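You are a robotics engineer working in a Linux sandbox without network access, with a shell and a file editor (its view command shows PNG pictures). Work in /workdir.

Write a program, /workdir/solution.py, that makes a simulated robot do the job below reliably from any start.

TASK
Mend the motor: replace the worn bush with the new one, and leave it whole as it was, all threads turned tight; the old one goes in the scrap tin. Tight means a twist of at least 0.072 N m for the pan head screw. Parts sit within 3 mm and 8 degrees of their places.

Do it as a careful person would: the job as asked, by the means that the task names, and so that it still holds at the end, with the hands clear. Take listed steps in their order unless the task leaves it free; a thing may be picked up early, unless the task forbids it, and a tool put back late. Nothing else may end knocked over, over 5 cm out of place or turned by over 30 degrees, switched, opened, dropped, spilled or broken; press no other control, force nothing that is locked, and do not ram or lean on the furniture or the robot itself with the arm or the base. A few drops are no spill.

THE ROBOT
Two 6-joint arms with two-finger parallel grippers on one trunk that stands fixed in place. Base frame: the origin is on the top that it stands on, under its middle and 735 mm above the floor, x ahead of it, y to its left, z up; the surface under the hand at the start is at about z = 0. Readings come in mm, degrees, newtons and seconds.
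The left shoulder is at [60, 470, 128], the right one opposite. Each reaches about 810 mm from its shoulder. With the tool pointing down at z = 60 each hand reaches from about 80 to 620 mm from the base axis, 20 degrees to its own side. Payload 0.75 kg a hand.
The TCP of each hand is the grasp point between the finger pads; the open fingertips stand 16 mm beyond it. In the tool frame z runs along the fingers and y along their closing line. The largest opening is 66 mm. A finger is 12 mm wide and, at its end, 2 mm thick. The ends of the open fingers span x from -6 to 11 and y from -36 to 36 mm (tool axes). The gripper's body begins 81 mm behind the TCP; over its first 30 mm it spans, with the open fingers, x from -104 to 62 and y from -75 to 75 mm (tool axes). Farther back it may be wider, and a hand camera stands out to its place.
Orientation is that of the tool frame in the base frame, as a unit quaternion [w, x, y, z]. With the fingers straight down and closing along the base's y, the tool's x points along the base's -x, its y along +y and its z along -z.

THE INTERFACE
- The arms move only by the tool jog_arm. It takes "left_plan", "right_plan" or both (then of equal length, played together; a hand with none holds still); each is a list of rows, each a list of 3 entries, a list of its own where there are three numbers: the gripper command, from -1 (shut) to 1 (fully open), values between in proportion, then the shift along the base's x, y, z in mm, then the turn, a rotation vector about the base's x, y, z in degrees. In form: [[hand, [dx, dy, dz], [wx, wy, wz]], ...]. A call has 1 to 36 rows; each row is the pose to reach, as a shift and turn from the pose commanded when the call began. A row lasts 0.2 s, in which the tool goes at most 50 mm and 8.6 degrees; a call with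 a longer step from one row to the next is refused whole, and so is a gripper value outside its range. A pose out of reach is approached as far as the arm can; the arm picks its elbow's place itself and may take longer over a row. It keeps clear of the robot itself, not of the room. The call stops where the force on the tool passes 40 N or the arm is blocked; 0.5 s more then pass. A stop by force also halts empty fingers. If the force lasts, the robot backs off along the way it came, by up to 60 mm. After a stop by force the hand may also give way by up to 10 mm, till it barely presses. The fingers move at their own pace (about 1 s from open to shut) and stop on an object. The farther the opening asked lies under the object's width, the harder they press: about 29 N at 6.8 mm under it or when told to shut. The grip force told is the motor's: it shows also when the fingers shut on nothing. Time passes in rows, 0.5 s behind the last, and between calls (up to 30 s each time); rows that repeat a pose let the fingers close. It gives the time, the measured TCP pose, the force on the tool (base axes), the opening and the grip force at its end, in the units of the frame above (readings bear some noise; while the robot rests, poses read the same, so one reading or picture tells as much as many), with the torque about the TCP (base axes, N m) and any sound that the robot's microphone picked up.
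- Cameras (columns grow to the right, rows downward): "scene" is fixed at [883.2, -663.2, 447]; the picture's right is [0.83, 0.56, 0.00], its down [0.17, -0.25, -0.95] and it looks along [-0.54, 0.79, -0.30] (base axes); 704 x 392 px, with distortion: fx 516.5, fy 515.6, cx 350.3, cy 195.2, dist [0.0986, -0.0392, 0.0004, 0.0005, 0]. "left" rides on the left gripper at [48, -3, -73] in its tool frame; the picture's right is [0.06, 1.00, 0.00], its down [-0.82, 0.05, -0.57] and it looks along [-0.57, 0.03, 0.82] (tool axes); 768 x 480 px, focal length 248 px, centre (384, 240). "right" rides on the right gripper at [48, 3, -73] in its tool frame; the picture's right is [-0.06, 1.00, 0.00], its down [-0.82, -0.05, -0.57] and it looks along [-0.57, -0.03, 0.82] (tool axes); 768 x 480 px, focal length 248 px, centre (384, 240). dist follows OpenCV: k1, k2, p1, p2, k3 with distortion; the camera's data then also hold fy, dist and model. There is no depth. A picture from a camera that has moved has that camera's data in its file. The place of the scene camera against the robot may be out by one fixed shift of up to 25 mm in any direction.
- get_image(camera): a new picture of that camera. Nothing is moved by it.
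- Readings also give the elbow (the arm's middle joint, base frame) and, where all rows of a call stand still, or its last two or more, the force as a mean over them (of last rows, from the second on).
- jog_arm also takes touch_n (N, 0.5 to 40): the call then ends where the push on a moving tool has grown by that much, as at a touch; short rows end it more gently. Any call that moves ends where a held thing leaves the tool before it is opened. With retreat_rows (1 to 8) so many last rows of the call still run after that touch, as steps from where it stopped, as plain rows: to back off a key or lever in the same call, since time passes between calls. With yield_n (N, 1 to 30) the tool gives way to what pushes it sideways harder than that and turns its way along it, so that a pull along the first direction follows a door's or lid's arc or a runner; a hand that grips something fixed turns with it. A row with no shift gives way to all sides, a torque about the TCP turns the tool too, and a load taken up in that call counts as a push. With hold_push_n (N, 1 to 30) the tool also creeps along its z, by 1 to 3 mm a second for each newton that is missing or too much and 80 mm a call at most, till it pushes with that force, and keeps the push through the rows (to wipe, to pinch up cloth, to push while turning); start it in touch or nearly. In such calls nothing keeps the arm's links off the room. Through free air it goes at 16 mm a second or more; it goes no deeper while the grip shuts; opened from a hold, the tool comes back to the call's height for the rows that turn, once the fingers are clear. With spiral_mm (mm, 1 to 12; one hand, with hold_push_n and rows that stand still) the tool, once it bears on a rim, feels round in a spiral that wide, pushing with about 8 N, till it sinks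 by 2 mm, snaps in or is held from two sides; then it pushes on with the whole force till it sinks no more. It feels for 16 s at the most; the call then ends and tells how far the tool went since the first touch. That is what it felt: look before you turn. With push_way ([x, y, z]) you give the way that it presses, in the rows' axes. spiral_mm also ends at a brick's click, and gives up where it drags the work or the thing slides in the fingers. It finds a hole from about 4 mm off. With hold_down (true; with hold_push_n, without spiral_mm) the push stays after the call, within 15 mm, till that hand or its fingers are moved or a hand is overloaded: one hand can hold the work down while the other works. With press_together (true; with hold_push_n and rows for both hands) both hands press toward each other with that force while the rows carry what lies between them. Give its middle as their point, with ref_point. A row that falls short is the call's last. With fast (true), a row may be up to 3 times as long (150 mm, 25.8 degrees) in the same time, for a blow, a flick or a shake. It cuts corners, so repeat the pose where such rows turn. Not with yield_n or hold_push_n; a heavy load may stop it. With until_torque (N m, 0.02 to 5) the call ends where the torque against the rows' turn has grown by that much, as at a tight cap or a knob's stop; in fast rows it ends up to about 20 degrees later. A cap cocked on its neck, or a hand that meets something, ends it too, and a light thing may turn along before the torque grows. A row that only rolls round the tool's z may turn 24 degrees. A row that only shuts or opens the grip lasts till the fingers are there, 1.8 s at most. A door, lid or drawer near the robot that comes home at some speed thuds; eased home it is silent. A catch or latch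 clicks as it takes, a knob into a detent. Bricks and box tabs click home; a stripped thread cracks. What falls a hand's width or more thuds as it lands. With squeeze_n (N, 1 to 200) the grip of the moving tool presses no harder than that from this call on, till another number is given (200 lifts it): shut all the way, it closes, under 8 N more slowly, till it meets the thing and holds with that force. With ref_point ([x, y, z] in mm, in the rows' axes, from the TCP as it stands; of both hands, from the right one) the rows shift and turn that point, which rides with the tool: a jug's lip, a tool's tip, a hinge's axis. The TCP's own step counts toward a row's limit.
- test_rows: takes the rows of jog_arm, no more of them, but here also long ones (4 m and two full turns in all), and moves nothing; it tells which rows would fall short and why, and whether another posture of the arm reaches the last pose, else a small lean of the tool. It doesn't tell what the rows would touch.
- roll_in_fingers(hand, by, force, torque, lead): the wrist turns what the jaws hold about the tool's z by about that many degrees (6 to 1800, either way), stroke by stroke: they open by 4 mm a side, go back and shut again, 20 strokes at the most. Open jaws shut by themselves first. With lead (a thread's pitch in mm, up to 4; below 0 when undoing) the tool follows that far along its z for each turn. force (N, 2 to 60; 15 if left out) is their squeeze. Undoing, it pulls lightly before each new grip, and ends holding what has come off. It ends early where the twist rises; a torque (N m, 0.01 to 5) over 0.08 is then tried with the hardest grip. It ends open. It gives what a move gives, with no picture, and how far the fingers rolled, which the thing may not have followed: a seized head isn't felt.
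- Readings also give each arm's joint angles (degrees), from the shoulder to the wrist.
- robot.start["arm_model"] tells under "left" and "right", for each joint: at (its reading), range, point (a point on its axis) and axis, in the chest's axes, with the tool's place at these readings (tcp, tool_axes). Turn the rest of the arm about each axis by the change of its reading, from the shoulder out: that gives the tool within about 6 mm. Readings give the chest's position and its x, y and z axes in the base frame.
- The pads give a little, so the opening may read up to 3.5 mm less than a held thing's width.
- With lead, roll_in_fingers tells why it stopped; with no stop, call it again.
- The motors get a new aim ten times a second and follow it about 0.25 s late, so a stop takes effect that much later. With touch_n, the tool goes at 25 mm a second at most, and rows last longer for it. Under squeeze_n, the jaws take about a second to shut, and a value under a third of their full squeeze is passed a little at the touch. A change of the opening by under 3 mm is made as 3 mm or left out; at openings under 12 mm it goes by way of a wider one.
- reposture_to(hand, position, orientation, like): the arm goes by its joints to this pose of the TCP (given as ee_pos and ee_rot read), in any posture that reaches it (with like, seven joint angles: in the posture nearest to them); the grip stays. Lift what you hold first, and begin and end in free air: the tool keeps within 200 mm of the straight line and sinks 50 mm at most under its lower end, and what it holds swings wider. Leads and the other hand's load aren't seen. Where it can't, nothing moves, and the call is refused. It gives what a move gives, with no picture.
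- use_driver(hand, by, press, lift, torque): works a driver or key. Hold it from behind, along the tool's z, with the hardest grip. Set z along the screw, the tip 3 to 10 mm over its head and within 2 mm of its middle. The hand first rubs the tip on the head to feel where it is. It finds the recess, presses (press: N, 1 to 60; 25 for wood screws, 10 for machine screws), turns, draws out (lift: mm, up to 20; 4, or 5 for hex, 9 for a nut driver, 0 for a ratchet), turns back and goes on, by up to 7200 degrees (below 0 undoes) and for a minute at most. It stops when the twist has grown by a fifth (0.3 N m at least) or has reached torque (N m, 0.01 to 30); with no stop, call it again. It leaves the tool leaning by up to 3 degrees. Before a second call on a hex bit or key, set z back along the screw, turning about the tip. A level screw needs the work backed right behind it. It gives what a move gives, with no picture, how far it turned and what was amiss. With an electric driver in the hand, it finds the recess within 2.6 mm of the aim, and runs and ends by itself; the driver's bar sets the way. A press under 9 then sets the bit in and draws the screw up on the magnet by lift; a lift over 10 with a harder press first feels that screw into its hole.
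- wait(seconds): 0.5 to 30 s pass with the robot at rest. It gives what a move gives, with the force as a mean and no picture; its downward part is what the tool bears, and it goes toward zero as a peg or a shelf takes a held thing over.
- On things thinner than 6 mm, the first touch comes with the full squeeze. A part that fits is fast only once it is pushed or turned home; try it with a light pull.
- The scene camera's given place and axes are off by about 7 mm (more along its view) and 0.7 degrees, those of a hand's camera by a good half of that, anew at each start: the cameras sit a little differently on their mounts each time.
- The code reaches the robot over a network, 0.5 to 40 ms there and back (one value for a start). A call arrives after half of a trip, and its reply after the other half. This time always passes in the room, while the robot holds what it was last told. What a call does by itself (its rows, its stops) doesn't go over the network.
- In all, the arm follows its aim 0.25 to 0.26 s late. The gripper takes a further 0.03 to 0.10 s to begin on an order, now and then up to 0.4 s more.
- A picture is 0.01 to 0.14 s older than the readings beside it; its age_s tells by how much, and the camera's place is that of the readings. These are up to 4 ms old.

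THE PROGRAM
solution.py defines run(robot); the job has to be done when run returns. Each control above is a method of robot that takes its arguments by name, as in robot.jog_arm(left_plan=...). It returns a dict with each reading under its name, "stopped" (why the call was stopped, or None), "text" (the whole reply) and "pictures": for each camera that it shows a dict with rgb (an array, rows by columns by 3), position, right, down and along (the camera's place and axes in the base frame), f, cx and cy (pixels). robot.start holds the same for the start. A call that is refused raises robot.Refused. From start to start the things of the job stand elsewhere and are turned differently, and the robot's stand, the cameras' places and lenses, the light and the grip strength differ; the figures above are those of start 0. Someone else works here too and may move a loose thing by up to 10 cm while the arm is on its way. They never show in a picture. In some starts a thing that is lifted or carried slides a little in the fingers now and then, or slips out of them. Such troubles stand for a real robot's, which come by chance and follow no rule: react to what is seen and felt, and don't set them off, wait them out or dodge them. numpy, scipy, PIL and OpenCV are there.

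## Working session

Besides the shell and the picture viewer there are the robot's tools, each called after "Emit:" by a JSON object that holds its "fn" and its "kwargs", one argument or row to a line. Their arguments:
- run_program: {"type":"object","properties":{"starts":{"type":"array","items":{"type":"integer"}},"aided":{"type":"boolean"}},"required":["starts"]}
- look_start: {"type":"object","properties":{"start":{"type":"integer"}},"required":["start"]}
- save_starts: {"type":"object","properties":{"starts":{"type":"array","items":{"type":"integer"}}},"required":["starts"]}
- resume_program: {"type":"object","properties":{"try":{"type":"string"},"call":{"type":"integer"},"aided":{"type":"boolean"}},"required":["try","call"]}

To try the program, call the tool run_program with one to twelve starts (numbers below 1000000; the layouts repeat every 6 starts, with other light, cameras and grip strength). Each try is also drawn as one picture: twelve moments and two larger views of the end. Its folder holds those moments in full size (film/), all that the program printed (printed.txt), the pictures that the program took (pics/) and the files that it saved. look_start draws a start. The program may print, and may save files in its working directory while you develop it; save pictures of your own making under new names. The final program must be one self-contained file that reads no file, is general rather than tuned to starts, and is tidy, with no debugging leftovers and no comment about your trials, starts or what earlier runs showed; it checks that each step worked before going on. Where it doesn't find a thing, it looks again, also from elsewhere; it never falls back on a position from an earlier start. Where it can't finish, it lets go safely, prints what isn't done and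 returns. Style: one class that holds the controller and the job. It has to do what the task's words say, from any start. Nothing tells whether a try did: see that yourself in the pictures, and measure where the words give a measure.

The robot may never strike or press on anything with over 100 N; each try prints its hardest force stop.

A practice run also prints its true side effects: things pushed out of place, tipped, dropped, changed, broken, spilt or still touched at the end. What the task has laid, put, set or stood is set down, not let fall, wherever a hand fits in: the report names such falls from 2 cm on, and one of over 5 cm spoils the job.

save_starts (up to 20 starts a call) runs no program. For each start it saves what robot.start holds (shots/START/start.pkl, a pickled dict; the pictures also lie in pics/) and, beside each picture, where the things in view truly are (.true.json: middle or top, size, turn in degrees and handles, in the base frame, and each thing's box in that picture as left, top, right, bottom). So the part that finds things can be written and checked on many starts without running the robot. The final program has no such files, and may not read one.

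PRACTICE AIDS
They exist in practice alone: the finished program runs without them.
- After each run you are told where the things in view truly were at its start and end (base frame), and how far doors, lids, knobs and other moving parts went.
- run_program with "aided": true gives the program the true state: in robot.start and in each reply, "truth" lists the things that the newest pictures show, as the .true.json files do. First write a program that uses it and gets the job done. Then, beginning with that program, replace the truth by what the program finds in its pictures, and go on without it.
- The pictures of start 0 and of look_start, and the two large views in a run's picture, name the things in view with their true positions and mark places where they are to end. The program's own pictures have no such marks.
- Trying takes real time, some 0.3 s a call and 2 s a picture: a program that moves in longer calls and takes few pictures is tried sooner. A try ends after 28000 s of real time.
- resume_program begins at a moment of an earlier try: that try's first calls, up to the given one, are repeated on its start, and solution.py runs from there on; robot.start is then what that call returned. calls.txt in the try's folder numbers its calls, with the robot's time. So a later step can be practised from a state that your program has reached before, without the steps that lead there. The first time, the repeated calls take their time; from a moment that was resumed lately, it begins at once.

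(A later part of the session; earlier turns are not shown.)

```bash
cd /workdir && sed -n 1,420p dev/core.py
```

```text
from collections import namedtuple

import cv2
import numpy as np
from scipy.ndimage import map_coordinates
from scipy.optimize import least_squares
from scipy.spatial.transform import Rotation

HANDS = ("left", "right")
JOINTS = [0, 1, 3, 4, 5, 6]
UP = np.array([0.0, 0.0, 1.0])
DOWN = np.diag([-1.0, 1.0, -1.0])
FULL_GAP = 66.0
TIP = np.array([0.0, 0.0, 16.0])
PAD = np.array([3.0, 0.0, 16.0])
WRIST_TO_TCP = 199.7
MAX_REACH = 596.0
CAMERA_AT = {"left": np.array([47.6, -2.8, -72.6]), "right": np.array([47.8, 2.8, -72.5])}
CAMERA_TURN = {"left": (-28.05, -26.47, 83.61), "right": (-26.9, -28.52, 90.19)}
TIP_CORNERS_X = (8.5, -1.9)
TAP_SCATTER = np.array([0.03, 0.05, 0.1, 0.09, 0.14, 0.1])

BOARD_Z = 12.0
CAP_Z = 115.0
SCREW_ANGLES = (225, 45, 315, 135)
SCREW_CIRCLE = 36.0
PITCH = 0.8
THREAD_LENGTH = 5.0
POST_Z = 111.6
SCREW_REACH = 10.6
SAFE_Z = 195.0
TIN_SIZE = (90.0, 110.0)
TIN_RIM_Z = 32.0
TIN_FLOOR_Z = 16.0
LOOKOUTS = ((410, -70), (400, -150), (350, -20), (480, -130), (420, -260), (330, -120))
# Places of the fingertips for calibration: short of the cap, height over it, lean and roll.
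CAP_VIEWS = {"right": ((10, 80, 14, 0), (10, 70, 12, 75), (25, 68, 8, 150), (0, 68, 17, 160), (10, 70, 20, 75),
                       (10, 70, 14, -60), (-10, 70, 30, 0), (110, 70, 25, 0), (25, 68, 8, -20)),
             "left": ((20, 80, 14, 0), (20, 70, 12, 75), (50, 68, 8, 150), (20, 70, 14, -60), (10, 70, 33, 0), (140, 70, 25, 0))}
CAP_HEIGHT = 41.0
CAP_LEAN = 17.0
CAP_ROLL = -156.0
LOW_Z = 75.0
STROKE_LOSS = 10.0
TIGHT = 0.074
LOOSE = 0.045
BOSS_WIDTH = 33.0
SHAFT_Z = 162.0
CAP_CLEAR_Z = SHAFT_Z + CAP_HEIGHT + 10

# seat: height of the foot in the motor; hold: height of the fingertips over the foot; lead: height of the first
# narrow bore over the foot; tint: colour of the top face against the board, as logarithms of red/green and green/blue.
Ring = namedtuple("Ring", "name radius bore height seat hold lead lean squeeze tint")
SLINGER = Ring("oil slinger", 10.0, 4.5, 8.0, 110.0, 2.8, 0.0, 18.0, 3.0, (0.67, -0.18))
RETAINER = Ring("bush retainer", 14.4, 5.0, 30.0, 80.0, 13.0, 28.0, 18.0, 200.0, (-0.14, -0.27))
FELT = Ring("felt ring", 11.0, 4.5, 8.0, 100.0, 2.8, 0.0, 18.0, 3.0, (-0.04, 0.2))
WORN_BUSH = Ring("worn bush", 8.0, 4.6, 20.0, 80.0, 12.0, 0.0, 18.0, 200.0, (-0.05, -0.17))
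SCREW_HEAD = Ring("screw head", 4.4, 3.0, 3.5, *[None] * 6)
Held = namedtuple("Held", "ring foot axis")
Cap = namedtuple("Cap", "top axes")
NEW_BUSH = Ring("new bush", 8.0, 4.4, 20.0, 80.0, 12.0, 0.0, 18.0, 200.0, (0.15, 0.3))


def turn(vector):
    """Rotation matrix of a rotation vector in degrees."""
    return cv2.Rodrigues(np.radians(np.asarray(vector, float)))[0]


def turn_of(matrix):
    """Rotation vector in degrees of a rotation matrix."""
    return Rotation.from_matrix(matrix).as_rotvec(degrees=True)


def about_z(angle):
    return turn([0, 0, angle])


def unit(vector):
    vector = np.asarray(vector, float)
    return vector / np.linalg.norm(vector, axis=-1, keepdims=True)


def polar(radius, angle, z=0.0):
    angle = np.radians(angle)
    return np.stack(np.broadcast_arrays(radius * np.cos(angle), radius * np.sin(angle), z), -1).astype(float)


def bearing(vector):
    return float(np.degrees(np.arctan2(vector[1], vector[0])))


def wrap(angle, period=360.0):
    return (angle + period / 2) % period - period / 2


def sample(image, pixels):
    return map_coordinates(image, [pixels[..., 1], pixels[..., 0]], order=1, mode="nearest")


def project(view, points):
    local = (np.asarray(points, float) - view["at"]) @ view["axes"]
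    return local[..., :2] / np.maximum(local[..., 2:], 1e-3) * view["f"] + view["centre"]


def rays(view, pixels):
    flat = (np.asarray(pixels, float) - view["centre"]) / view["f"]
    return np.concatenate([flat, np.ones_like(flat[..., :1])], -1) @ view["axes"].T


def on_level(view, pixels, z):
    ray = rays(view, pixels)
    return view["at"] + ray * (z - view["at"][2]) / np.minimum(ray[..., 2:], -1e-6)


def colours(image, pixels):
    flat = pixels.reshape(-1, pixels.shape[-2], 2).astype(np.float32)
    return cv2.remap(image, flat, None, cv2.INTER_LINEAR, borderMode=cv2.BORDER_REPLICATE).reshape(*pixels.shape[:-1], 3)


def contrast(image, pixels, steps):
    first, second = colours(image, pixels + steps), colours(image, pixels - steps)
    return np.linalg.norm(first - second, axis=-1), (first + second).mean(-1) / 2 + 25


def ring_outline(view, ring, foot, axis=UP, swell=0.0):
    """Pixels along a ring's visible edges, and the normals there. Takes many places at once."""
    foot = np.asarray(foot, float)[..., None, :]
    sight = view["at"] - foot
    near = unit(sight - (sight @ axis)[..., None] * axis)
    angle = np.radians(np.r_[0:360:15, 0:360:22.5, -60:61:15, [-87, 87] * 3])[:, None]
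    radius = np.repeat([ring.radius + swell, ring.bore, ring.radius + swell], [24, 16, 15])[:, None]
    height = np.repeat([1, 0, 0.25, 0.5, 0.75], [40, 9, 2, 2, 2])[:, None] * ring.height
    outward = np.cos(angle) * near + np.sin(angle) * np.cross(axis, near)
    points = foot + radius * outward + height * axis
    along = np.cross(axis, outward)
    along[..., -6:, :] = axis
    pixels = project(view, points)
    return pixels, unit(project(view, points + 0.1 * along) - pixels + 1e-9)[..., ::-1] * [-1, 1]


VENTS = np.concatenate([
    polar(radius, sector + (np.arange(count) - (count - 1) / 2) * pitch)
    for sector in (0, 90, 180, 270)
    for radius, pitch, count in ((24.5, 22.0, 3), (34.0, 15.4, 4), (43.5, 13.0, 5))])


class Unfinished(Exception):
    pass


class MotorRepair:
    def __init__(self, robot):
        self.robot = robot
        self.chain, self.shoulder = {}, {}
        chest = np.array(robot.start["chest position"], float)
        for hand in HANDS:
            model = robot.start["arm_model"][hand]
            left, _, right = np.linalg.svd(np.array(model["tool_axes"]).T)
            self.chain[hand] = dict(
                zero=np.array(model["at"])[JOINTS], limits=np.array(model["range"])[JOINTS],
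                points=np.array(model["point"])[JOINTS] + chest, axes=unit(np.array(model["axis"])[JOINTS]),
                tcp=np.array(model["tcp"]) + chest, tool=left @ right)
            self.shoulder[hand] = self.chain[hand]["points"][1]
        self.joints, self.reading = {}, None
        self.note(robot.start)
        self.aim = {hand: self.joints[hand] + self.band(hand, self.joints[hand]).mean(0) for hand in HANDS}
        self.band_shift = {hand: np.zeros((2, 6)) for hand in HANDS}
        self.grip = {hand: 1.0 for hand in HANDS}
        self.errors = {hand: np.zeros(12) for hand in HANDS}
        self.motor = None
        self.places = {}

    def log(self, *a):
        pass

    # ---------------------------------------------------------------- kinematics

    def forward(self, hand, joints):
        """TCP position, tool axes and Jacobian (mm and degrees per degree) at these joint angles."""
        chain = self.chain[hand]
        axes, shift, points, lines = np.eye(3), np.zeros(3), [], []
        for point, axis, angle in zip(chain["points"], chain["axes"], joints - chain["zero"]):
            points.append(axes @ point + shift)
            lines.append(axes @ axis)
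            axes = axes @ turn(axis * angle)
            shift = points[-1] - axes @ point
        position = axes @ chain["tcp"] + shift
        lines = np.array(lines)
        jacobian = np.vstack([np.radians(np.cross(lines, position - np.array(points))).T, lines.T])
        return position, axes @ chain["tool"], jacobian

    def inverse(self, hand, position, axes, joints):
        limits = self.chain[hand]["limits"] + [[4, -4]] * 6
        limits[2, 0] = 19.0
        weight = np.array([1, 1, 1, 3, 3, 3.0])
        for _ in range(60):
            now, now_axes, jacobian = self.forward(hand, joints)
            miss = np.r_[position - now, turn_of(axes @ now_axes.T)] * weight
            if np.linalg.norm(miss) < 0.01:
                break
            jacobian = jacobian * weight[:, None]
            step = np.linalg.solve(jacobian.T @ jacobian + 0.003 * np.eye(6), jacobian.T @ miss)
            joints = np.clip(joints + step * min(1, 10 / np.abs(step).max()), limits[:, 0], limits[:, 1])
        return joints, np.linalg.norm(miss)

    def note(self, reply):
        """Keeps a reply, and the joint angles that fit its coarse angles and its finer pose best."""
        self.reading = reply
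        for hand in HANDS:
            coarse = np.array(reply[hand + "_joint angles"], float)[JOINTS]
            position, axes, jacobian = self.forward(hand, coarse)
            read_axes = Rotation.from_quat(np.roll(reply[hand + "_ee_rot"], -1)).as_matrix()
            miss = np.r_[reply[hand + "_ee_pos"] - position, turn_of(read_axes @ axes.T)]
            weight = np.array([10, 10, 10, 15, 15, 15.0])
            self.joints[hand] = coarse + np.linalg.lstsq(
                np.vstack([jacobian * weight[:, None], 25 * np.eye(6)]), np.r_[miss * weight, np.zeros(6)], rcond=None)[0]
        return reply

    def pose(self, hand, point=TIP):
        """Where a point of the tool truly is, and the tool's true axes."""
        position, axes, _ = self.forward(hand, self.joints[hand] + self.errors[hand][:6])
        return position + axes @ point, axes

    def gap(self, hand):
        return self.reading[hand + "_finger_gap"]

    def attitude(self, hand, place, lean=0.0, roll=0.0):
        """Tool axes that lean away from the shoulder; at roll 0 the camera is on the shoulder's side."""
        return about_z(bearing(place - self.shoulder[hand])) @ turn([0, -lean, 0]) @ DOWN @ about_z(roll)

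    def least_lean(self, hand, place, reach=MAX_REACH):
        """The least lean with which the fingertips reach this place."""
        way = place - self.shoulder[hand]
        leans = np.arange(0.0, 70.0, 0.25)
        tool = polar(WRIST_TO_TCP + TIP[2], leans)
        return leans[np.argmax(np.hypot(np.linalg.norm(way[:2]) - tool[:, 1], way[2] + tool[:, 0]) <= reach)]

    # ---------------------------------------------------------------- motion

    def band(self, hand, joints):
        """How far each joint's aim leads it when it creeps down (row 0) or up (row 1) against friction."""
        position, axes, _ = self.forward(hand, joints)
        load = np.linalg.norm((position - WRIST_TO_TCP * axes[:, 2] - self.shoulder[hand])[:2]) - 400
        return np.array([[-0.25, -1.52 - 0.0058 * load, -1.05, -0.2, -0.3, -0.3],
                         [0.28, -0.32 - 0.0015 * load, 0.05, 0.2, 0.15, 0.35]])

    def send(self, hand, aims, gaps=None, **options):
        """Plays a list of joint aims, and of finger openings if given, as rows of jog_arm."""
        for first in range(0, len(aims), 36):
            start, start_axes, _ = self.forward(hand, self.aim[hand])
            rows = []
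            for index, aim in enumerate(aims[first:first + 36], first):
                position, axes, _ = self.forward(hand, aim)
                if gaps is not None:
                    self.grip[hand] = float(np.clip(2 * gaps[index] / FULL_GAP - 1, -1, 1))
                rows.append([self.grip[hand], (position - start).tolist(), turn_of(axes @ start_axes.T).tolist()])
            reply = self.note(self.robot.jog_arm(**{hand + "_plan": rows}, **options))
            self.aim[hand] = aim
            if reply["stopped"]:
                self.log("STOP", reply["stopped"])
                self.hold_here(hand)
                return False
        return True

    def hold_here(self, hand):
        """Gives the arm an absolute aim that holds it where it stands, after the robot moved the aim by itself."""
        self.band_shift[hand][:] = 0
        self.aim[hand] = self.joints[hand] + self.band(hand, self.joints[hand]).mean(0)
        self.fix_aim(hand)

    def fix_aim(self, hand):
        position, axes, _ = self.forward(hand, self.aim[hand])
        try:
            self.note(self.robot.reposture_to(hand=hand, position=position.tolist(),
                                              orientation=np.roll(Rotation.from_matrix(axes).as_quat(), 1).tolist()))
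        except self.robot.Refused as refusal:
            self.log("REFUSED", refusal)
            self.aim[hand] = self.joints[hand].copy()

    def learn_band(self, hand, before, heading):
        """Updates the friction band from how the joints followed a move through free air."""
        joints = self.joints[hand]
        lead = self.aim[hand] - joints - self.band(hand, joints)
        shift = self.band_shift[hand]
        for j in range(6):
            if heading[j]:
                side = int(heading[j] > 0)
                if (joints[j] - before[j]) * heading[j] > 0.5:
                    shift[:, j] += 0.4 * np.clip(lead[side, j] - shift[side, j], -1, 1)

    def follow(self, hand, poses, point=TIP, free=True, **options):
        """Carries a point of the tool through poses, with the aim leading each joint by its friction."""
        offsets = self.errors[hand][:6]
        before = joints = self.joints[hand]
        lead = self.aim[hand] - joints
        anchor, heading, aims = joints.copy(), np.zeros(6), []
        for index, (place, axes) in enumerate(poses, 1):
            joints, miss = self.inverse(hand, place - axes @ point, axes, joints + offsets)
            joints = joints - offsets
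            if miss > (2 if index == len(poses) else 25):
                raise Unfinished(f"a place is out of the {hand} arm's reach")
            moving = np.abs(joints - anchor) > 0.08
            heading[moving] = np.sign(joints - anchor)[moving]
            anchor[moving] = joints[moving]
            band = self.band(hand, joints) + self.band_shift[hand]
            lead = np.where(heading > 0, band[1], np.where(heading < 0, band[0], lead))
            aims.append(joints + lead)
        done = self.send(hand, aims, **options)
        if done and free:
            self.learn_band(hand, before, heading)
        return done

    def glide(self, hand, place, axes=None, point=TIP, step=25.0, **options):
        """Carries a point of the tool along a straight line."""
        origin, origin_axes = self.pose(hand, point)
        swing = np.zeros(3) if axes is None else turn_of(axes @ origin_axes.T)
        count = int(max(np.linalg.norm(place - origin) / step, np.linalg.norm(swing) / 6.0)) + 1
        shares = np.arange(1, count + 1) / count
        poses = [(origin + (place - origin) * share, turn(swing * share) @ origin_axes) for share in shares]
        return self.follow(hand, poses, point, **options)

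    def lean_and_roll(self, hand):
        place, axes = self.pose(hand)
        lean = np.degrees(np.arcsin(axes[:, 2] @ unit((place - self.shoulder[hand]) * [1, 1, 0])))
        roll = bearing(self.attitude(hand, place, lean).T @ axes[:, 0])
        return lean, roll

    def travel(self, hand, place, lean=0.0, roll=None, step=30.0, **options):
        """Carries the fingertips along a straight line, leaning more than asked only where the reach demands."""
        origin, origin_axes = self.pose(hand)
        first = np.array(self.lean_and_roll(hand))
        last = np.array([max(lean, self.least_lean(hand, place)), first[1] if roll is None else roll])
        rest = turn_of(origin_axes @ self.attitude(hand, origin, *first).T)
        swing = np.linalg.norm(last - first) + abs(bearing(place - self.shoulder[hand]) - bearing(origin - self.shoulder[hand]))
        count = int(max(np.linalg.norm(place - origin) / step, swing / 6.5)) + 1
        poses = []
        for share in np.arange(1, count + 1) / count:
            way, (lean, roll) = origin + (place - origin) * share, first + (last - first) * share
            poses.append((way, turn(rest * (1 - share)) @ self.attitude(hand, way, max(lean, self.least_lean(hand, way)), roll)))
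        return self.follow(hand, poses, **options)

    def rise(self, hand, z, step=12.0, **options):
        """Lifts the fingertips straight up to a height."""
        place = self.pose(hand)[0]
        return place[2] > z - 4 or self.travel(hand, np.r_[place[:2], z], self.lean_and_roll(hand)[0], step=step,
                                               free=False, **options)

    def settle(self, hand, place, axes, point=TIP, within=0.4, height=0.8, tries=14):
        """Taps the sticking joints along till a point of the tool rests at a place; tells whether it got there."""
        scale = np.array([1 / within, 1 / within, 1 / height, 0.5, 0.5, 0.5])
        for attempt in range(tries + 1):
            before = self.joints[hand]
            position, now_axes, jacobian = self.forward(hand, before + self.errors[hand][:6])
            arm = now_axes @ point
            miss = np.r_[place - position - arm, turn_of(axes @ now_axes.T)] * scale
            self.log("  settle", miss / scale)
            arrived = max(np.linalg.norm(miss[:2]), abs(miss[2]), np.linalg.norm(miss[3:])) < 1
            if arrived or attempt == tries:
                self.log("settled", attempt, miss / scale)
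                return arrived
            jacobian[:3] += np.radians(np.cross(jacobian[3:].T, arm)).T
            step = self.cheapest_step(jacobian * scale[:, None], miss)
            heading = np.sign(step)
            nominal = self.band(hand, before)
            band = nominal + self.band_shift[hand]
            middle = before + band.mean(0)
            tap = middle + heading * 0.6 * (band[1] - band[0]) + 1.4 * step
            if not self.send(hand, [tap, middle + step]):
                return False
            short = np.clip(step - (self.joints[hand] - before), -0.3, 0.3)
            for j in np.flatnonzero(heading):
                self.band_shift[hand][int(heading[j] > 0), j] += 0.6 * short[j]
            width = np.diff(self.band_shift[hand], axis=0)[0]
            kept = np.clip(width, *(np.diff(nominal, axis=0) * [[-0.4], [0.8]]))
            self.band_shift[hand] = self.band_shift[hand].mean(0) + kept * [[-0.5], [0.5]]

    @staticmethod
    def cheapest_step(jacobian, miss):
        """The joint step that makes up a miss while moving as few joints as it can."""
        best = (np.inf, None)
        lever = np.linalg.norm(jacobian, axis=0)
        for choice in range(1, 64):
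            used = [j for j in range(6) if choice >> j & 1]
            step = np.zeros(6)
            part = jacobian[:, used]
            step[used] = np.linalg.solve(part.T @ part + 0.5 * np.eye(len(used)), part.T @ miss)
            doubt = lever * (TAP_SCATTER + 0.15 * np.abs(step)) * (step != 0)
            cost = np.sum((jacobian @ step - miss) ** 2) + 0.5 * step @ step + 0.5 * doubt @ doubt
            best = min(best, (cost, step), key=lambda entry: entry[0])
        return best[1]

    def set_gap(self, hand, gap, **options):
        self.send(hand, [self.aim[hand]], [gap], **options)

    # ---------------------------------------------------------------- cameras

    def place_camera(self, view, errors):
        position, axes, _ = self.forward(view["hand"], view["joints"] + errors[:6])
        mount = turn(errors[9:12]) @ turn(CAMERA_TURN[view["hand"]])
        return dict(view, at=position + axes @ (CAMERA_AT[view["hand"]] + errors[6:9]), axes=axes @ mount,
                    tcp=position, tool=axes)

    def look(self, hand):
        self.note(self.robot.wait(seconds=0.5))
        picture = self.robot.get_image(camera=hand)["pictures"][hand]
        view = dict(hand=hand, rgb=picture["rgb"].astype(np.float32), f=picture["f"], gap=self.gap(hand),
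                    centre=np.array([picture["cx"], picture["cy"]]) - 0.5, joints=self.joints[hand].copy())
        return self.place_camera(view, self.errors[hand])

    def tip_corners(self, gap):
        return np.array([[x, side * gap / 2, TIP[2]] for side in (-1, 1) for x in TIP_CORNERS_X])

    def find_fingertips(self, view):
        """The two corners of each open fingertip in the picture, or None against an unquiet background."""
        grey = view["rgb"].mean(2)
        tone = np.log(cv2.GaussianBlur(grey, (0, 0), 1) + 10)
        guess = project(view, view["tcp"] + self.tip_corners(view["gap"]) @ view["tool"].T)
        flanks = {"right": (((-28, 10), (-7, 21)), ((30, 6.5), (10, 25))),
                  "left": (((-30, 6.5), (-10, 25)), ((28, 10), (7, 21)))}[view["hand"]]
        shifts = np.stack(np.meshgrid(np.arange(-30, 31), np.arange(-30, 31)), -1).reshape(-1, 1, 1, 2)
```

```bash
cd /workdir && sed -n 420,800p dev/core.py
```

```text
        shifts = np.stack(np.meshgrid(np.arange(-30, 31), np.arange(-30, 31)), -1).reshape(-1, 1, 1, 2)
        across, corners = np.arange(-5, 5.01, 0.25), []
        for (upper, lower), (back, inner), side in zip(guess.reshape(2, 2, 2), unit(flanks), (-1, 1)):
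            ends = np.array([[upper + 6 * back, upper + 45 * back],
                             [upper + 0.15 * (lower - upper), upper + 0.85 * (lower - upper)],
                             [lower + 3 * inner, lower + 22 * inner]])
            points = ends[:, :1] + (ends[:, 1:] - ends[:, :1]) * np.linspace(0, 1, 16)[:, None]
            normals = unit(ends[:, 1:] - ends[:, :1])[..., ::-1] * [-1, 1]
            normals *= np.sign(np.sum(normals * (ends[:, :1] - (upper + lower) / 2 - [15 * side, 5]), -1))[..., None]
            contrast = sample(tone, shifts + points + 2.5 * normals) - sample(tone, shifts + points - 2.5 * normals)
            points = points + shifts[np.clip(contrast, -1, 0.7).mean((1, 2)).argmax(), 0]
            lines = []
            for line, normal in zip(points, normals):
                slope = np.gradient(sample(grey, line[:, None] + normal * across[:, None]), axis=1)
                slope = cv2.GaussianBlur(slope, (9, 1), 2)
                weight = np.clip(slope - 0.5 * slope.max(1, keepdims=True), 0, None) + 1e-9
                edge = line + normal * (weight @ across / weight.sum(1))[:, None]
                fit = cv2.fitLine(edge.astype(np.float32), cv2.DIST_HUBER, 0, 0.01, 0.01).ravel()
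                if np.std(edge @ [-fit[1], fit[0]]) > 0.35:
                    return None
                lines.append([-fit[1], fit[0], fit[1] * fit[2] - fit[0] * fit[3]])
            for first, second in zip(lines, lines[1:]):
                corner = np.cross(first, second)
                corners.append(corner[:2] / corner[2])
        return np.array(corners)

    def calibrate(self, hand, fingertips, sightings, motor):
        """Fits the arm's joint offsets and its camera's mount to fingertips and vents. Gives the motor's place."""
        spread = np.array([1, 1, 1, 3, 3, 6, 3, 3, 3, 0.4, 0.4, 0.4, 20, 20, 1e-3, 10])

        def misfit(values):
            errors, place = values[:12], motor + values[12:]
            parts = [values / spread]
            for view, corners in fingertips:
                view = self.place_camera(view, errors)
                tips = project(view, view["tcp"] + self.tip_corners(view["gap"]) @ view["tool"].T)
                parts.append((tips - corners).ravel() / 0.15)
            for view, points, pixels in sightings:
                world = points @ about_z(place[3]).T + place[:3]
                parts.append((project(self.place_camera(view, errors), world) - pixels).ravel() / np.sqrt(len(points) * 0.03))
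            return np.concatenate(parts)

        fit = least_squares(misfit, np.r_[self.errors[hand], np.zeros(4)], loss="soft_l1", f_scale=2.0, x_scale="jac")
        self.errors[hand] = fit.x[:12]
        self.log("calib" if len(sightings) > 5 else "  calib", hand, fit.x[:12], motor + fit.x[12:], np.abs(fit.fun[16:24]).max(), np.std(fit.fun[24:]) if sightings else "")
        return motor + fit.x[12:]

    def find_vents(self, view):
        grey = cv2.GaussianBlur(view["rgb"].min(2), (0, 0), 0.5)
        ground = cv2.morphologyEx(grey, cv2.MORPH_CLOSE, cv2.getStructuringElement(cv2.MORPH_ELLIPSE, (31, 31)))
        dark = (grey < 0.66 * ground) & (ground > 0.55 * np.percentile(grey, 99.5))
        _, _, boxes, centres = cv2.connectedComponentsWithStats(dark.astype(np.uint8), connectivity=4)
        area = boxes[:, 4]
        return centres[(area > 6) & (area < 700) & (area > 0.4 * boxes[:, 2] * boxes[:, 3])]

    def find_cap(self, view, z, near=None):
        """Finds the cap by its vents. Gives its top's middle, its axes, the vents matched and their pixels."""
        pixels = self.find_vents(view)
        seen = on_level(view, pixels, z)[:, :2]
        keep = np.linalg.norm(seen - (view["at"] if near is None else near)[:2], axis=1) < (450 if near is None else 70)
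        pixels, seen = pixels[keep], seen[keep]
        if len(seen) < 12:
            return None
        crowd = (np.linalg.norm(seen[:, None] - seen, axis=2) < 30).sum(1)
        middle = seen[crowd.argmax()]
        best = (0, None, None)
        for scale in (0.94, 1.0, 1.06):
            for yaw in np.arange(-45, 45, 2.0):
                votes = (seen[:, None] - scale * (VENTS @ about_z(yaw).T)[:, :2] - middle).reshape(-1, 2)
                tally = np.histogram2d(*votes.T, bins=140, range=[[-70, 70]] * 2)[0]
                tally = cv2.GaussianBlur(tally, (0, 0), 1.1)
                if tally.max() > best[0]:
                    best = (tally.max(), middle + np.array(np.unravel_index(tally.argmax(), tally.shape)) - 69.5, yaw, scale)
        _, centre, yaw, scale = best
        centre = view["at"] + (np.r_[centre, z] - view["at"]) / scale
        values = np.r_[centre, 0, 0, 0]

        def vents(values):
            return project(view, values[:3] + VENTS @ (turn(values[3:]) @ about_z(yaw)).T)

        for gate in (5, 3.5, 2, 1.5):
            apart = np.linalg.norm(vents(values)[:, None] - pixels, axis=2)
            found = apart.min(1) < gate
            if found.sum() < 12:
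                return None
            matched = pixels[apart.argmin(1)[found]]
            values = least_squares(lambda v: np.r_[(vents(v)[found] - matched).ravel(), v[3:5] * 0.05], values,
                                   loss="soft_l1", f_scale=0.4).x
        return values[:3], turn(values[3:]) @ about_z(yaw), VENTS[found], matched

    def sight_posts(self, view):
        """Places the open motor by the dark holes of its posts; tells whether they were seen."""
        steps = np.arange(-10, 10.1, 0.25)
        grid = np.stack(np.meshgrid(steps, steps, [0.0]), -1)[:, :, 0]
        radius = np.linalg.norm(grid, axis=-1)[18:-18, 18:-18]
        hole, rim = radius < 2.3, (radius > 3.3) & (radius < 5.5)
        template = (rim / rim.sum() - hole / hole.sum()).astype(np.float32)
        spokes = polar(SCREW_CIRCLE, np.array(SCREW_ANGLES) + self.motor[3])
        rows, shifts = [], []
        for spoke in spokes:
            patch = sample(view["rgb"].mean(2), project(view, np.r_[self.motor[:2], POST_Z] + spoke + grid))
            match = cv2.matchTemplate(patch.astype(np.float32), template, cv2.TM_CCOEFF_NORMED)
            peak = np.unravel_index(match.argmax(), match.shape)
            self.log("  post", match.max(), np.array(peak[::-1]) / 4 - 4.5)
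            if match.max() > 0.6:
                weight = np.clip(match - 0.8 * match.max(), 0, None)
                rows += [[1, 0, -np.radians(spoke[1])], [0, 1, np.radians(spoke[0])]]
                shifts += [weight.sum(side) @ steps[22:-22] / weight.sum() for side in (0, 1)]
        if len(rows) < 4:
            return False
        shift = np.linalg.lstsq(np.array(rows + [[0, 0, 0.3]]), np.r_[shifts, 0], rcond=None)[0]
        self.log("posts", len(rows) // 2, shift, rows @ shift - shifts)
        if np.abs(rows @ shift - shifts).max() > 0.8:
            return False
        self.motor[[0, 1, 3]] += shift
        return True

    def fit_ring(self, view, ring, foot, spread, axis=UP):
        """Fits a ring's outline to the picture's edges. Gives its foot, its axis and the share of the outline found."""
        image, across = cv2.GaussianBlur(view["rgb"], (0, 0), 0.7), np.arange(-4, 4.01, 0.125)
        values = np.zeros(6)

        def placed(values):
            return foot + values[:3], turn([*values[3:5], 0]) @ axis, values[5]

        for width in (3.0, 1.5, 1.0):
            pixels, normals = ring_outline(view, ring, *placed(values))
            step, level = contrast(image, pixels[:, None] + normals[:, None] * across[:, None], 0.7 * normals[:, None])
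            best = (step * np.exp(-0.25 * (across / width) ** 2)).argmax(1)
            edges = pixels + normals * across[best, None]
            weight = np.clip((step / level)[np.arange(len(best)), best] / 0.15, 0, 1)
            fit = least_squares(lambda v: np.r_[np.sum((ring_outline(view, ring, *placed(v))[0] - edges) * normals, 1)
                                                * weight / 0.4, v / np.r_[spread, 0.3]], values, loss="cauchy")
            values = fit.x
        return *placed(values)[:2], np.mean((np.abs(fit.fun[:-6]) < 2 * weight) & (weight > 0.3))

    def find_ring(self, view, ring, near, reach):
        """The foot of a ring that stands upright within reach of a place and on its level, or None."""
        image = cv2.GaussianBlur(view["rgb"], (0, 0), 1.0)
        steps = np.arange(-reach, reach + 0.1, max(1.0, reach / 75))
        feet = near + np.stack(np.meshgrid(steps, steps, [0.0]), -1).reshape(-1, 3)
        pixels, normals = ring_outline(view, ring, feet)
        step, level = contrast(image, pixels, 1.5 * normals)
        score = np.sqrt(np.clip(step / level, 0, 0.4)).mean(1)
        for other, place in self.places.items():
            if other != ring:
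                score[np.linalg.norm(feet - place, axis=1) < 25] = 0
        for _ in range(4):
            guess = feet[score.argmax()]
            foot, _, share = self.fit_ring(view, ring, guess, [3, 3, 0.01, 0.01, 0.01])
            facing = bearing(view["at"] - foot) + np.arange(-50, 51, 10)
            wall, board = (np.log(np.median(colours(image, project(view, foot + polar(radius, angles, z))), 0) + 25)
                           for radius, angles, z in ((ring.radius, facing, ring.height / 2), (ring.radius + 25, np.arange(0, 360, 15), 0)))
            self.log("ring", ring.name, foot, score.max(), share, np.diff(board - wall), (wall - board).mean())
            if share > 0.78 and score.max() > 0.4:
                return foot
            score[np.linalg.norm(feet - guess, axis=1) < ring.radius] = 0
        return None

    # ---------------------------------------------------------------- screws

    def screw_place(self, angle):
        return self.motor[:3] + polar(SCREW_CIRCLE, angle + self.motor[3])

    def rolled(self, aim, start, end, step=23):
        count = int(abs(end - start) / step) + 1
        return [np.r_[aim[:5], angle] for angle in np.linspace(start, end, count + 1)[1:]]

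    def height_tap(self, hand, rise):
        """The shoulder's aim for one row that moves the tool up by about this much."""
        joints = self.joints[hand]
        step = rise / self.forward(hand, joints)[2][2, 1]
        band = self.band(hand, joints)[:, 1] + self.band_shift[hand][:, 1]
        return joints[1] + band.mean() + np.sign(step) * 0.6 * (band[1] - band[0]) + 1.4 * step

    def sight_cap(self, hand):
        found = self.find_cap(self.look(hand), CAP_Z, self.motor[:3])
        if found is not None:
            self.log("cap moved", found[0] - self.motor[:3], turn_of(found[1]), len(found[2]))
            self.motor[:2] = found[0][:2]
            self.motor[3] += wrap(bearing(found[1][:, 0]) - self.motor[3], 90)
        return found

    def straddle_screw(self, hand, angle, risen):
        """Brings the open fingers down round a screw's head. Gives the joints and the lean there, and whether
        the screw lies behind the shaft, where the arm is stretched and the fingers have little room."""
        place = self.screw_place(angle)
        far = (place - self.motor[:3]) @ unit(place - self.shoulder[hand]) > SCREW_CIRCLE / 2
        lean = self.least_lean(hand, place + UP, 593.0 if far else 583.0)
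        middle = wrap(bearing(self.attitude(hand, place, lean).T @ (place - self.on_shaft(SHAFT_Z))), 180 if far else 360)
        self.set_gap(hand, 19)
        if np.linalg.norm((self.pose(hand)[0] - place)[:2]) > 12:
            self.rise(hand, CAP_Z + 60)
            high = place + 60 * UP
            self.travel(hand, high, lean, middle)
            self.sight_cap(hand)
            place = self.screw_place(angle)
        near = place + (risen + 9) * UP
        axes = self.attitude(hand, near, max(lean, self.least_lean(hand, near)), middle)
        self.glide(hand, near, axes, step=12)
        self.settle(hand, near, axes, within=1.2, height=3.0)
        axes = self.attitude(hand, place, lean, middle)
        low = place + (1.5 + risen / 2) * UP
        self.glide(hand, low, axes, step=3, free=False)
        offsets = self.errors[hand][:6]
        joints = self.inverse(hand, low - axes @ TIP, axes, self.joints[hand] + offsets)[0] - offsets
        self.log("screw", angle, place, lean, middle, self.pose(hand)[0] - place)
        return joints, lean, far

    def turn_screw(self, hand, angle, way, total, risen, torque=None):
        """Turns a screw in (way 1) or out (-1) by strokes of the wrist, and gives how far it went.

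        With a torque the strokes take the hardest grip and end early: going in once the screw has twice
        withstood that torque, going out once it no longer does. Gives None if that never happens."""
        done, stalls = 0.0, 0
        for _ in range(10):
            joints, lean, far = self.straddle_screw(hand, angle, np.clip(risen - way * done / 360 * PITCH, 0, THREAD_LENGTH))
            start, end = joints[5] + way * np.array([-1, 1]) * (27 if far else 50)
            rest = joints + (self.band(hand, joints) + self.band_shift[hand]).mean(0)
            if far:
                rest[1:3] += 0.5
            floor = CAP_Z + 7 * np.sin(np.radians(lean))
            held, ended, misses, at = False, False, 0, self.aim[hand][5]
            while misses < 2:
                top = CAP_Z + 2.5 + 0.8 * np.clip(risen - way * done / 360 * PITCH, 0, THREAD_LENGTH)
                z = self.pose(hand)[0][2]
                aims = [np.r_[rest[:5], at]]
                if held and torque:
                    stalled = not self.send(hand, self.rolled(rest, at, end, 8), until_torque=torque)
                    self.log("torque", torque, stalled, self.joints[hand][5] - at, z - floor, self.gap(hand))
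                    stalls += stalled and z > floor + 0.2
                    ended = stalls >= 2 if way > 0 else not stalled
                    aims = [np.r_[rest[:5], self.aim[hand][5]]] + self.rolled(rest, self.aim[hand][5], end) + [np.r_[rest[:5], end]]
                elif held:
                    aims += self.rolled(rest, at, end) + [np.r_[rest[:5], end]]
                if held:
                    done, at = done + abs(end - at) - STROKE_LOSS, end
                gaps = [(self.grip[hand] + 1) * FULL_GAP / 2] * len(aims)
                if ended or done >= total:
                    aims += [aims[-1]] + self.rolled(rest, at, joints[5])
                    self.send(hand, aims, gaps + [15] * (len(aims) - len(gaps)))
                    self.set_gap(hand, 19)
                    return done if ended or not torque else None
                aims += [aims[-1]] + self.rolled(rest, at, start)
                at, closing = start, np.r_[rest[:5], start]
                if z > floor + 0.8 * (top - floor) or (way > 0 and not far and z < floor + 0.4):
                    aims += [np.r_[rest[0], self.height_tap(hand, floor + 0.45 * (top - floor) - z), closing[2:]], closing]
                aims += [closing, closing]
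                gaps += [15] * (len(aims) - len(gaps)) + [0 if torque else 5.5]
                if not self.send(hand, aims + [closing], gaps):
                    break
                held = 6.9 < self.gap(hand) < 10.5 and self.reading[hand + "_gripper_force"] > 8.5
                misses = 0 if held else misses + 1
                self.log("  " if held else "miss", f"{done:.0f} top {top - CAP_Z:.1f}", self.pose(hand)[0] - self.screw_place(angle), self.gap(hand), self.reading[hand + "_gripper_force"])
            self.set_gap(hand, 15)
            self.send(hand, self.rolled(self.aim[hand], self.aim[hand][5], joints[5]))
            self.set_gap(hand, 19)
            self.rise(hand, CAP_Z + 24)
            self.sight_cap(hand)
        raise Unfinished("a screw's head could not be gripped")

    def undo_screw(self, hand, angle):
        done = self.turn_screw(hand, angle, -1, 900, 0.0, LOOSE)
        if done is None:
            raise Unfinished("a screw does not come loose")
        self.turn_screw(hand, angle, -1, THREAD_LENGTH / PITCH * 360 + 300, 0.0)

    def tighten_screw(self, hand, angle):
        self.turn_screw(hand, angle, 1, THREAD_LENGTH / PITCH * 360, THREAD_LENGTH)
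        if self.turn_screw(hand, angle, 1, 1500, 0.0, TIGHT) is None:
            raise Unfinished("a screw does not get tight")

    # ---------------------------------------------------------------- rings

    def on_shaft(self, z):
        return np.r_[self.motor[:2], z]

    def holds(self, hand, width):
        return width - 5 < self.gap(hand) < width + 2

    def go_over(self, hand, place, lean, roll=0.0):
        """Takes the fingertips up, across and down to a place, high enough to clear the motor if they pass it."""
        origin = self.pose(hand)[0]
        way = origin + np.linspace(0, 1, 20)[:, None] * (place - origin)
        height = SAFE_Z if hand == "right" or np.linalg.norm(way[:, :2] - self.motor[:2], axis=1).min() < 120 else LOW_Z
        if np.linalg.norm((place - origin)[:2]) > 20 or abs(self.lean_and_roll(hand)[1] - roll) > 20:
            self.rise(hand, height, step=25.0)
            self.travel(hand, np.r_[place[:2], max(height, place[2])], lean, roll)
        self.travel(hand, place, lean, roll)

    def grasp(self, hand, place, axes, width, squeeze):
        """Lowers the open fingers round an upright thing and shuts them. Tells whether they hold it."""
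        self.set_gap(hand, width + 15)
        self.glide(hand, place + 13 * UP, axes, PAD, step=12)
        self.settle(hand, place + 13 * UP, axes, PAD, within=2.0, height=4.0)
        self.glide(hand, place + UP / 2, axes, PAD, step=4, free=False)
        self.settle(hand, place + UP / 2, axes, PAD, within=1.0, height=0.9, tries=8)
        self.set_gap(hand, 0, squeeze_n=squeeze)
        return self.holds(hand, width)

    def let_go(self, hand, width):
        self.set_gap(hand, width + 13, squeeze_n=200)
        self.rise(hand, self.pose(hand)[0][2] + 30)

    def in_tool(self, hand, place):
        position, axes = self.pose(hand, np.zeros(3))
        return axes.T @ (place - position)

    def take_ring(self, hand, ring, foot):
        """Grips a standing ring. Gives its foot and its axis in the tool's frame, or None."""
        if not self.grasp(hand, foot + ring.hold * UP, self.attitude(hand, foot, ring.lean), 2 * ring.radius, ring.squeeze):
            self.log("GRASP MISSED", ring.name, self.gap(hand))
            self.let_go(hand, 2 * ring.radius)
            return None
        view = self.look(hand)
        guess = foot - view["tool"][:, 1] * self.in_tool(hand, foot)[1]
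        seen, _, share = self.fit_ring(view, ring, guess, [2, 2, 0.01, 0.01, 0.01])
        self.log("took", ring.name, self.in_tool(hand, guess), self.in_tool(hand, seen), share, self.gap(hand), self.reading[hand + "_gripper_force"])
        return Held(ring, self.in_tool(hand, seen if share > 0.5 else guess) * [1, 0, 1], view["tool"].T @ UP)

    def upright(self, hand, axis, place):
        """The tool's axes over a place that put a held thing's axis upright."""
        axes = self.attitude(hand, place)
        normal = np.cross(axes @ axis, UP)
        return turn(unit(normal + 1e-12) * np.degrees(np.arcsin(np.linalg.norm(normal)))) @ axes

    def carry(self, hand, held, place, height):
        """Carries a ring up to a height, across and down till its foot is at a place. Tells whether it is still held."""
        origin = self.pose(hand, held.foot)[0]
        for way in (np.r_[origin[:2], height], np.r_[place[:2], height], place):
            if np.linalg.norm(way - self.pose(hand, held.foot)[0]) > 5:
                self.glide(hand, way, self.upright(hand, held.axis, way), held.foot, step=18)
            if not self.holds(hand, 2 * held.ring.radius):
                self.log("LOST", held.ring.name, self.pose(hand)[0])
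                return False
        return True

    def set_down(self, hand, held, place, height):
        """Stands a ring at a place; tells whether it stayed in the fingers till there."""
        if not self.carry(hand, held, place + 12 * UP, height):
            return False
        self.glide(hand, place - 2.5 * UP, self.upright(hand, held.axis, place), held.foot, step=3, free=False)
        self.log("set down", held.ring.name, self.pose(hand, held.foot)[0] - place, self.reading[hand + "_ft_force"])
        self.let_go(hand, 2 * held.ring.radius)
        return True

    def locate(self, hand, ring, near):
        """Finds a ring on the board: from close above the place where it should be, else from higher up and all round."""
        self.set_gap(hand, FULL_GAP)
        for shift in (None, (0, 0), (-50, 40), (-50, -40), (30, 0)):
            rough = near
            if shift is not None:
                self.go_over(hand, np.r_[near[:2] + shift, SAFE_Z], 5.0)
                rough = self.find_ring(self.look(hand), ring, near, 130)
            if rough is not None:
                self.go_over(hand, np.r_[rough[:2], LOW_Z], ring.lean)
                foot = self.find_ring(self.look(hand), ring, rough, 20)
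                if foot is not None:
                    return foot
        raise Unfinished(f"the {ring.name} was not found")

    def pick_up(self, hand, ring):
        for _ in range(4):
            self.places[ring] = self.locate(hand, ring, self.places[ring])
            held = self.take_ring(hand, ring, self.places[ring])
            if held:
                return held
        raise Unfinished(f"the {ring.name} could not be gripped")

    def sight_shaft(self, hand, lean, roll=0.0):
        for shift in (0.0, 15.0, 30.0):
            self.go_over(hand, self.on_shaft(SHAFT_Z + 20) - shift * unit((self.motor[:3] - self.shoulder[hand]) * [1, 1, 0]), lean, roll)
            view = self.look(hand)
            if self.sight_posts(view):
                return view
        raise Unfinished("the open motor was not made out")

    def take_off(self, hand, ring, place):
        """Draws a ring off the shaft and stands it on the board."""
        for _ in range(3):
            self.set_gap(hand, 2 * ring.radius + 15)
```

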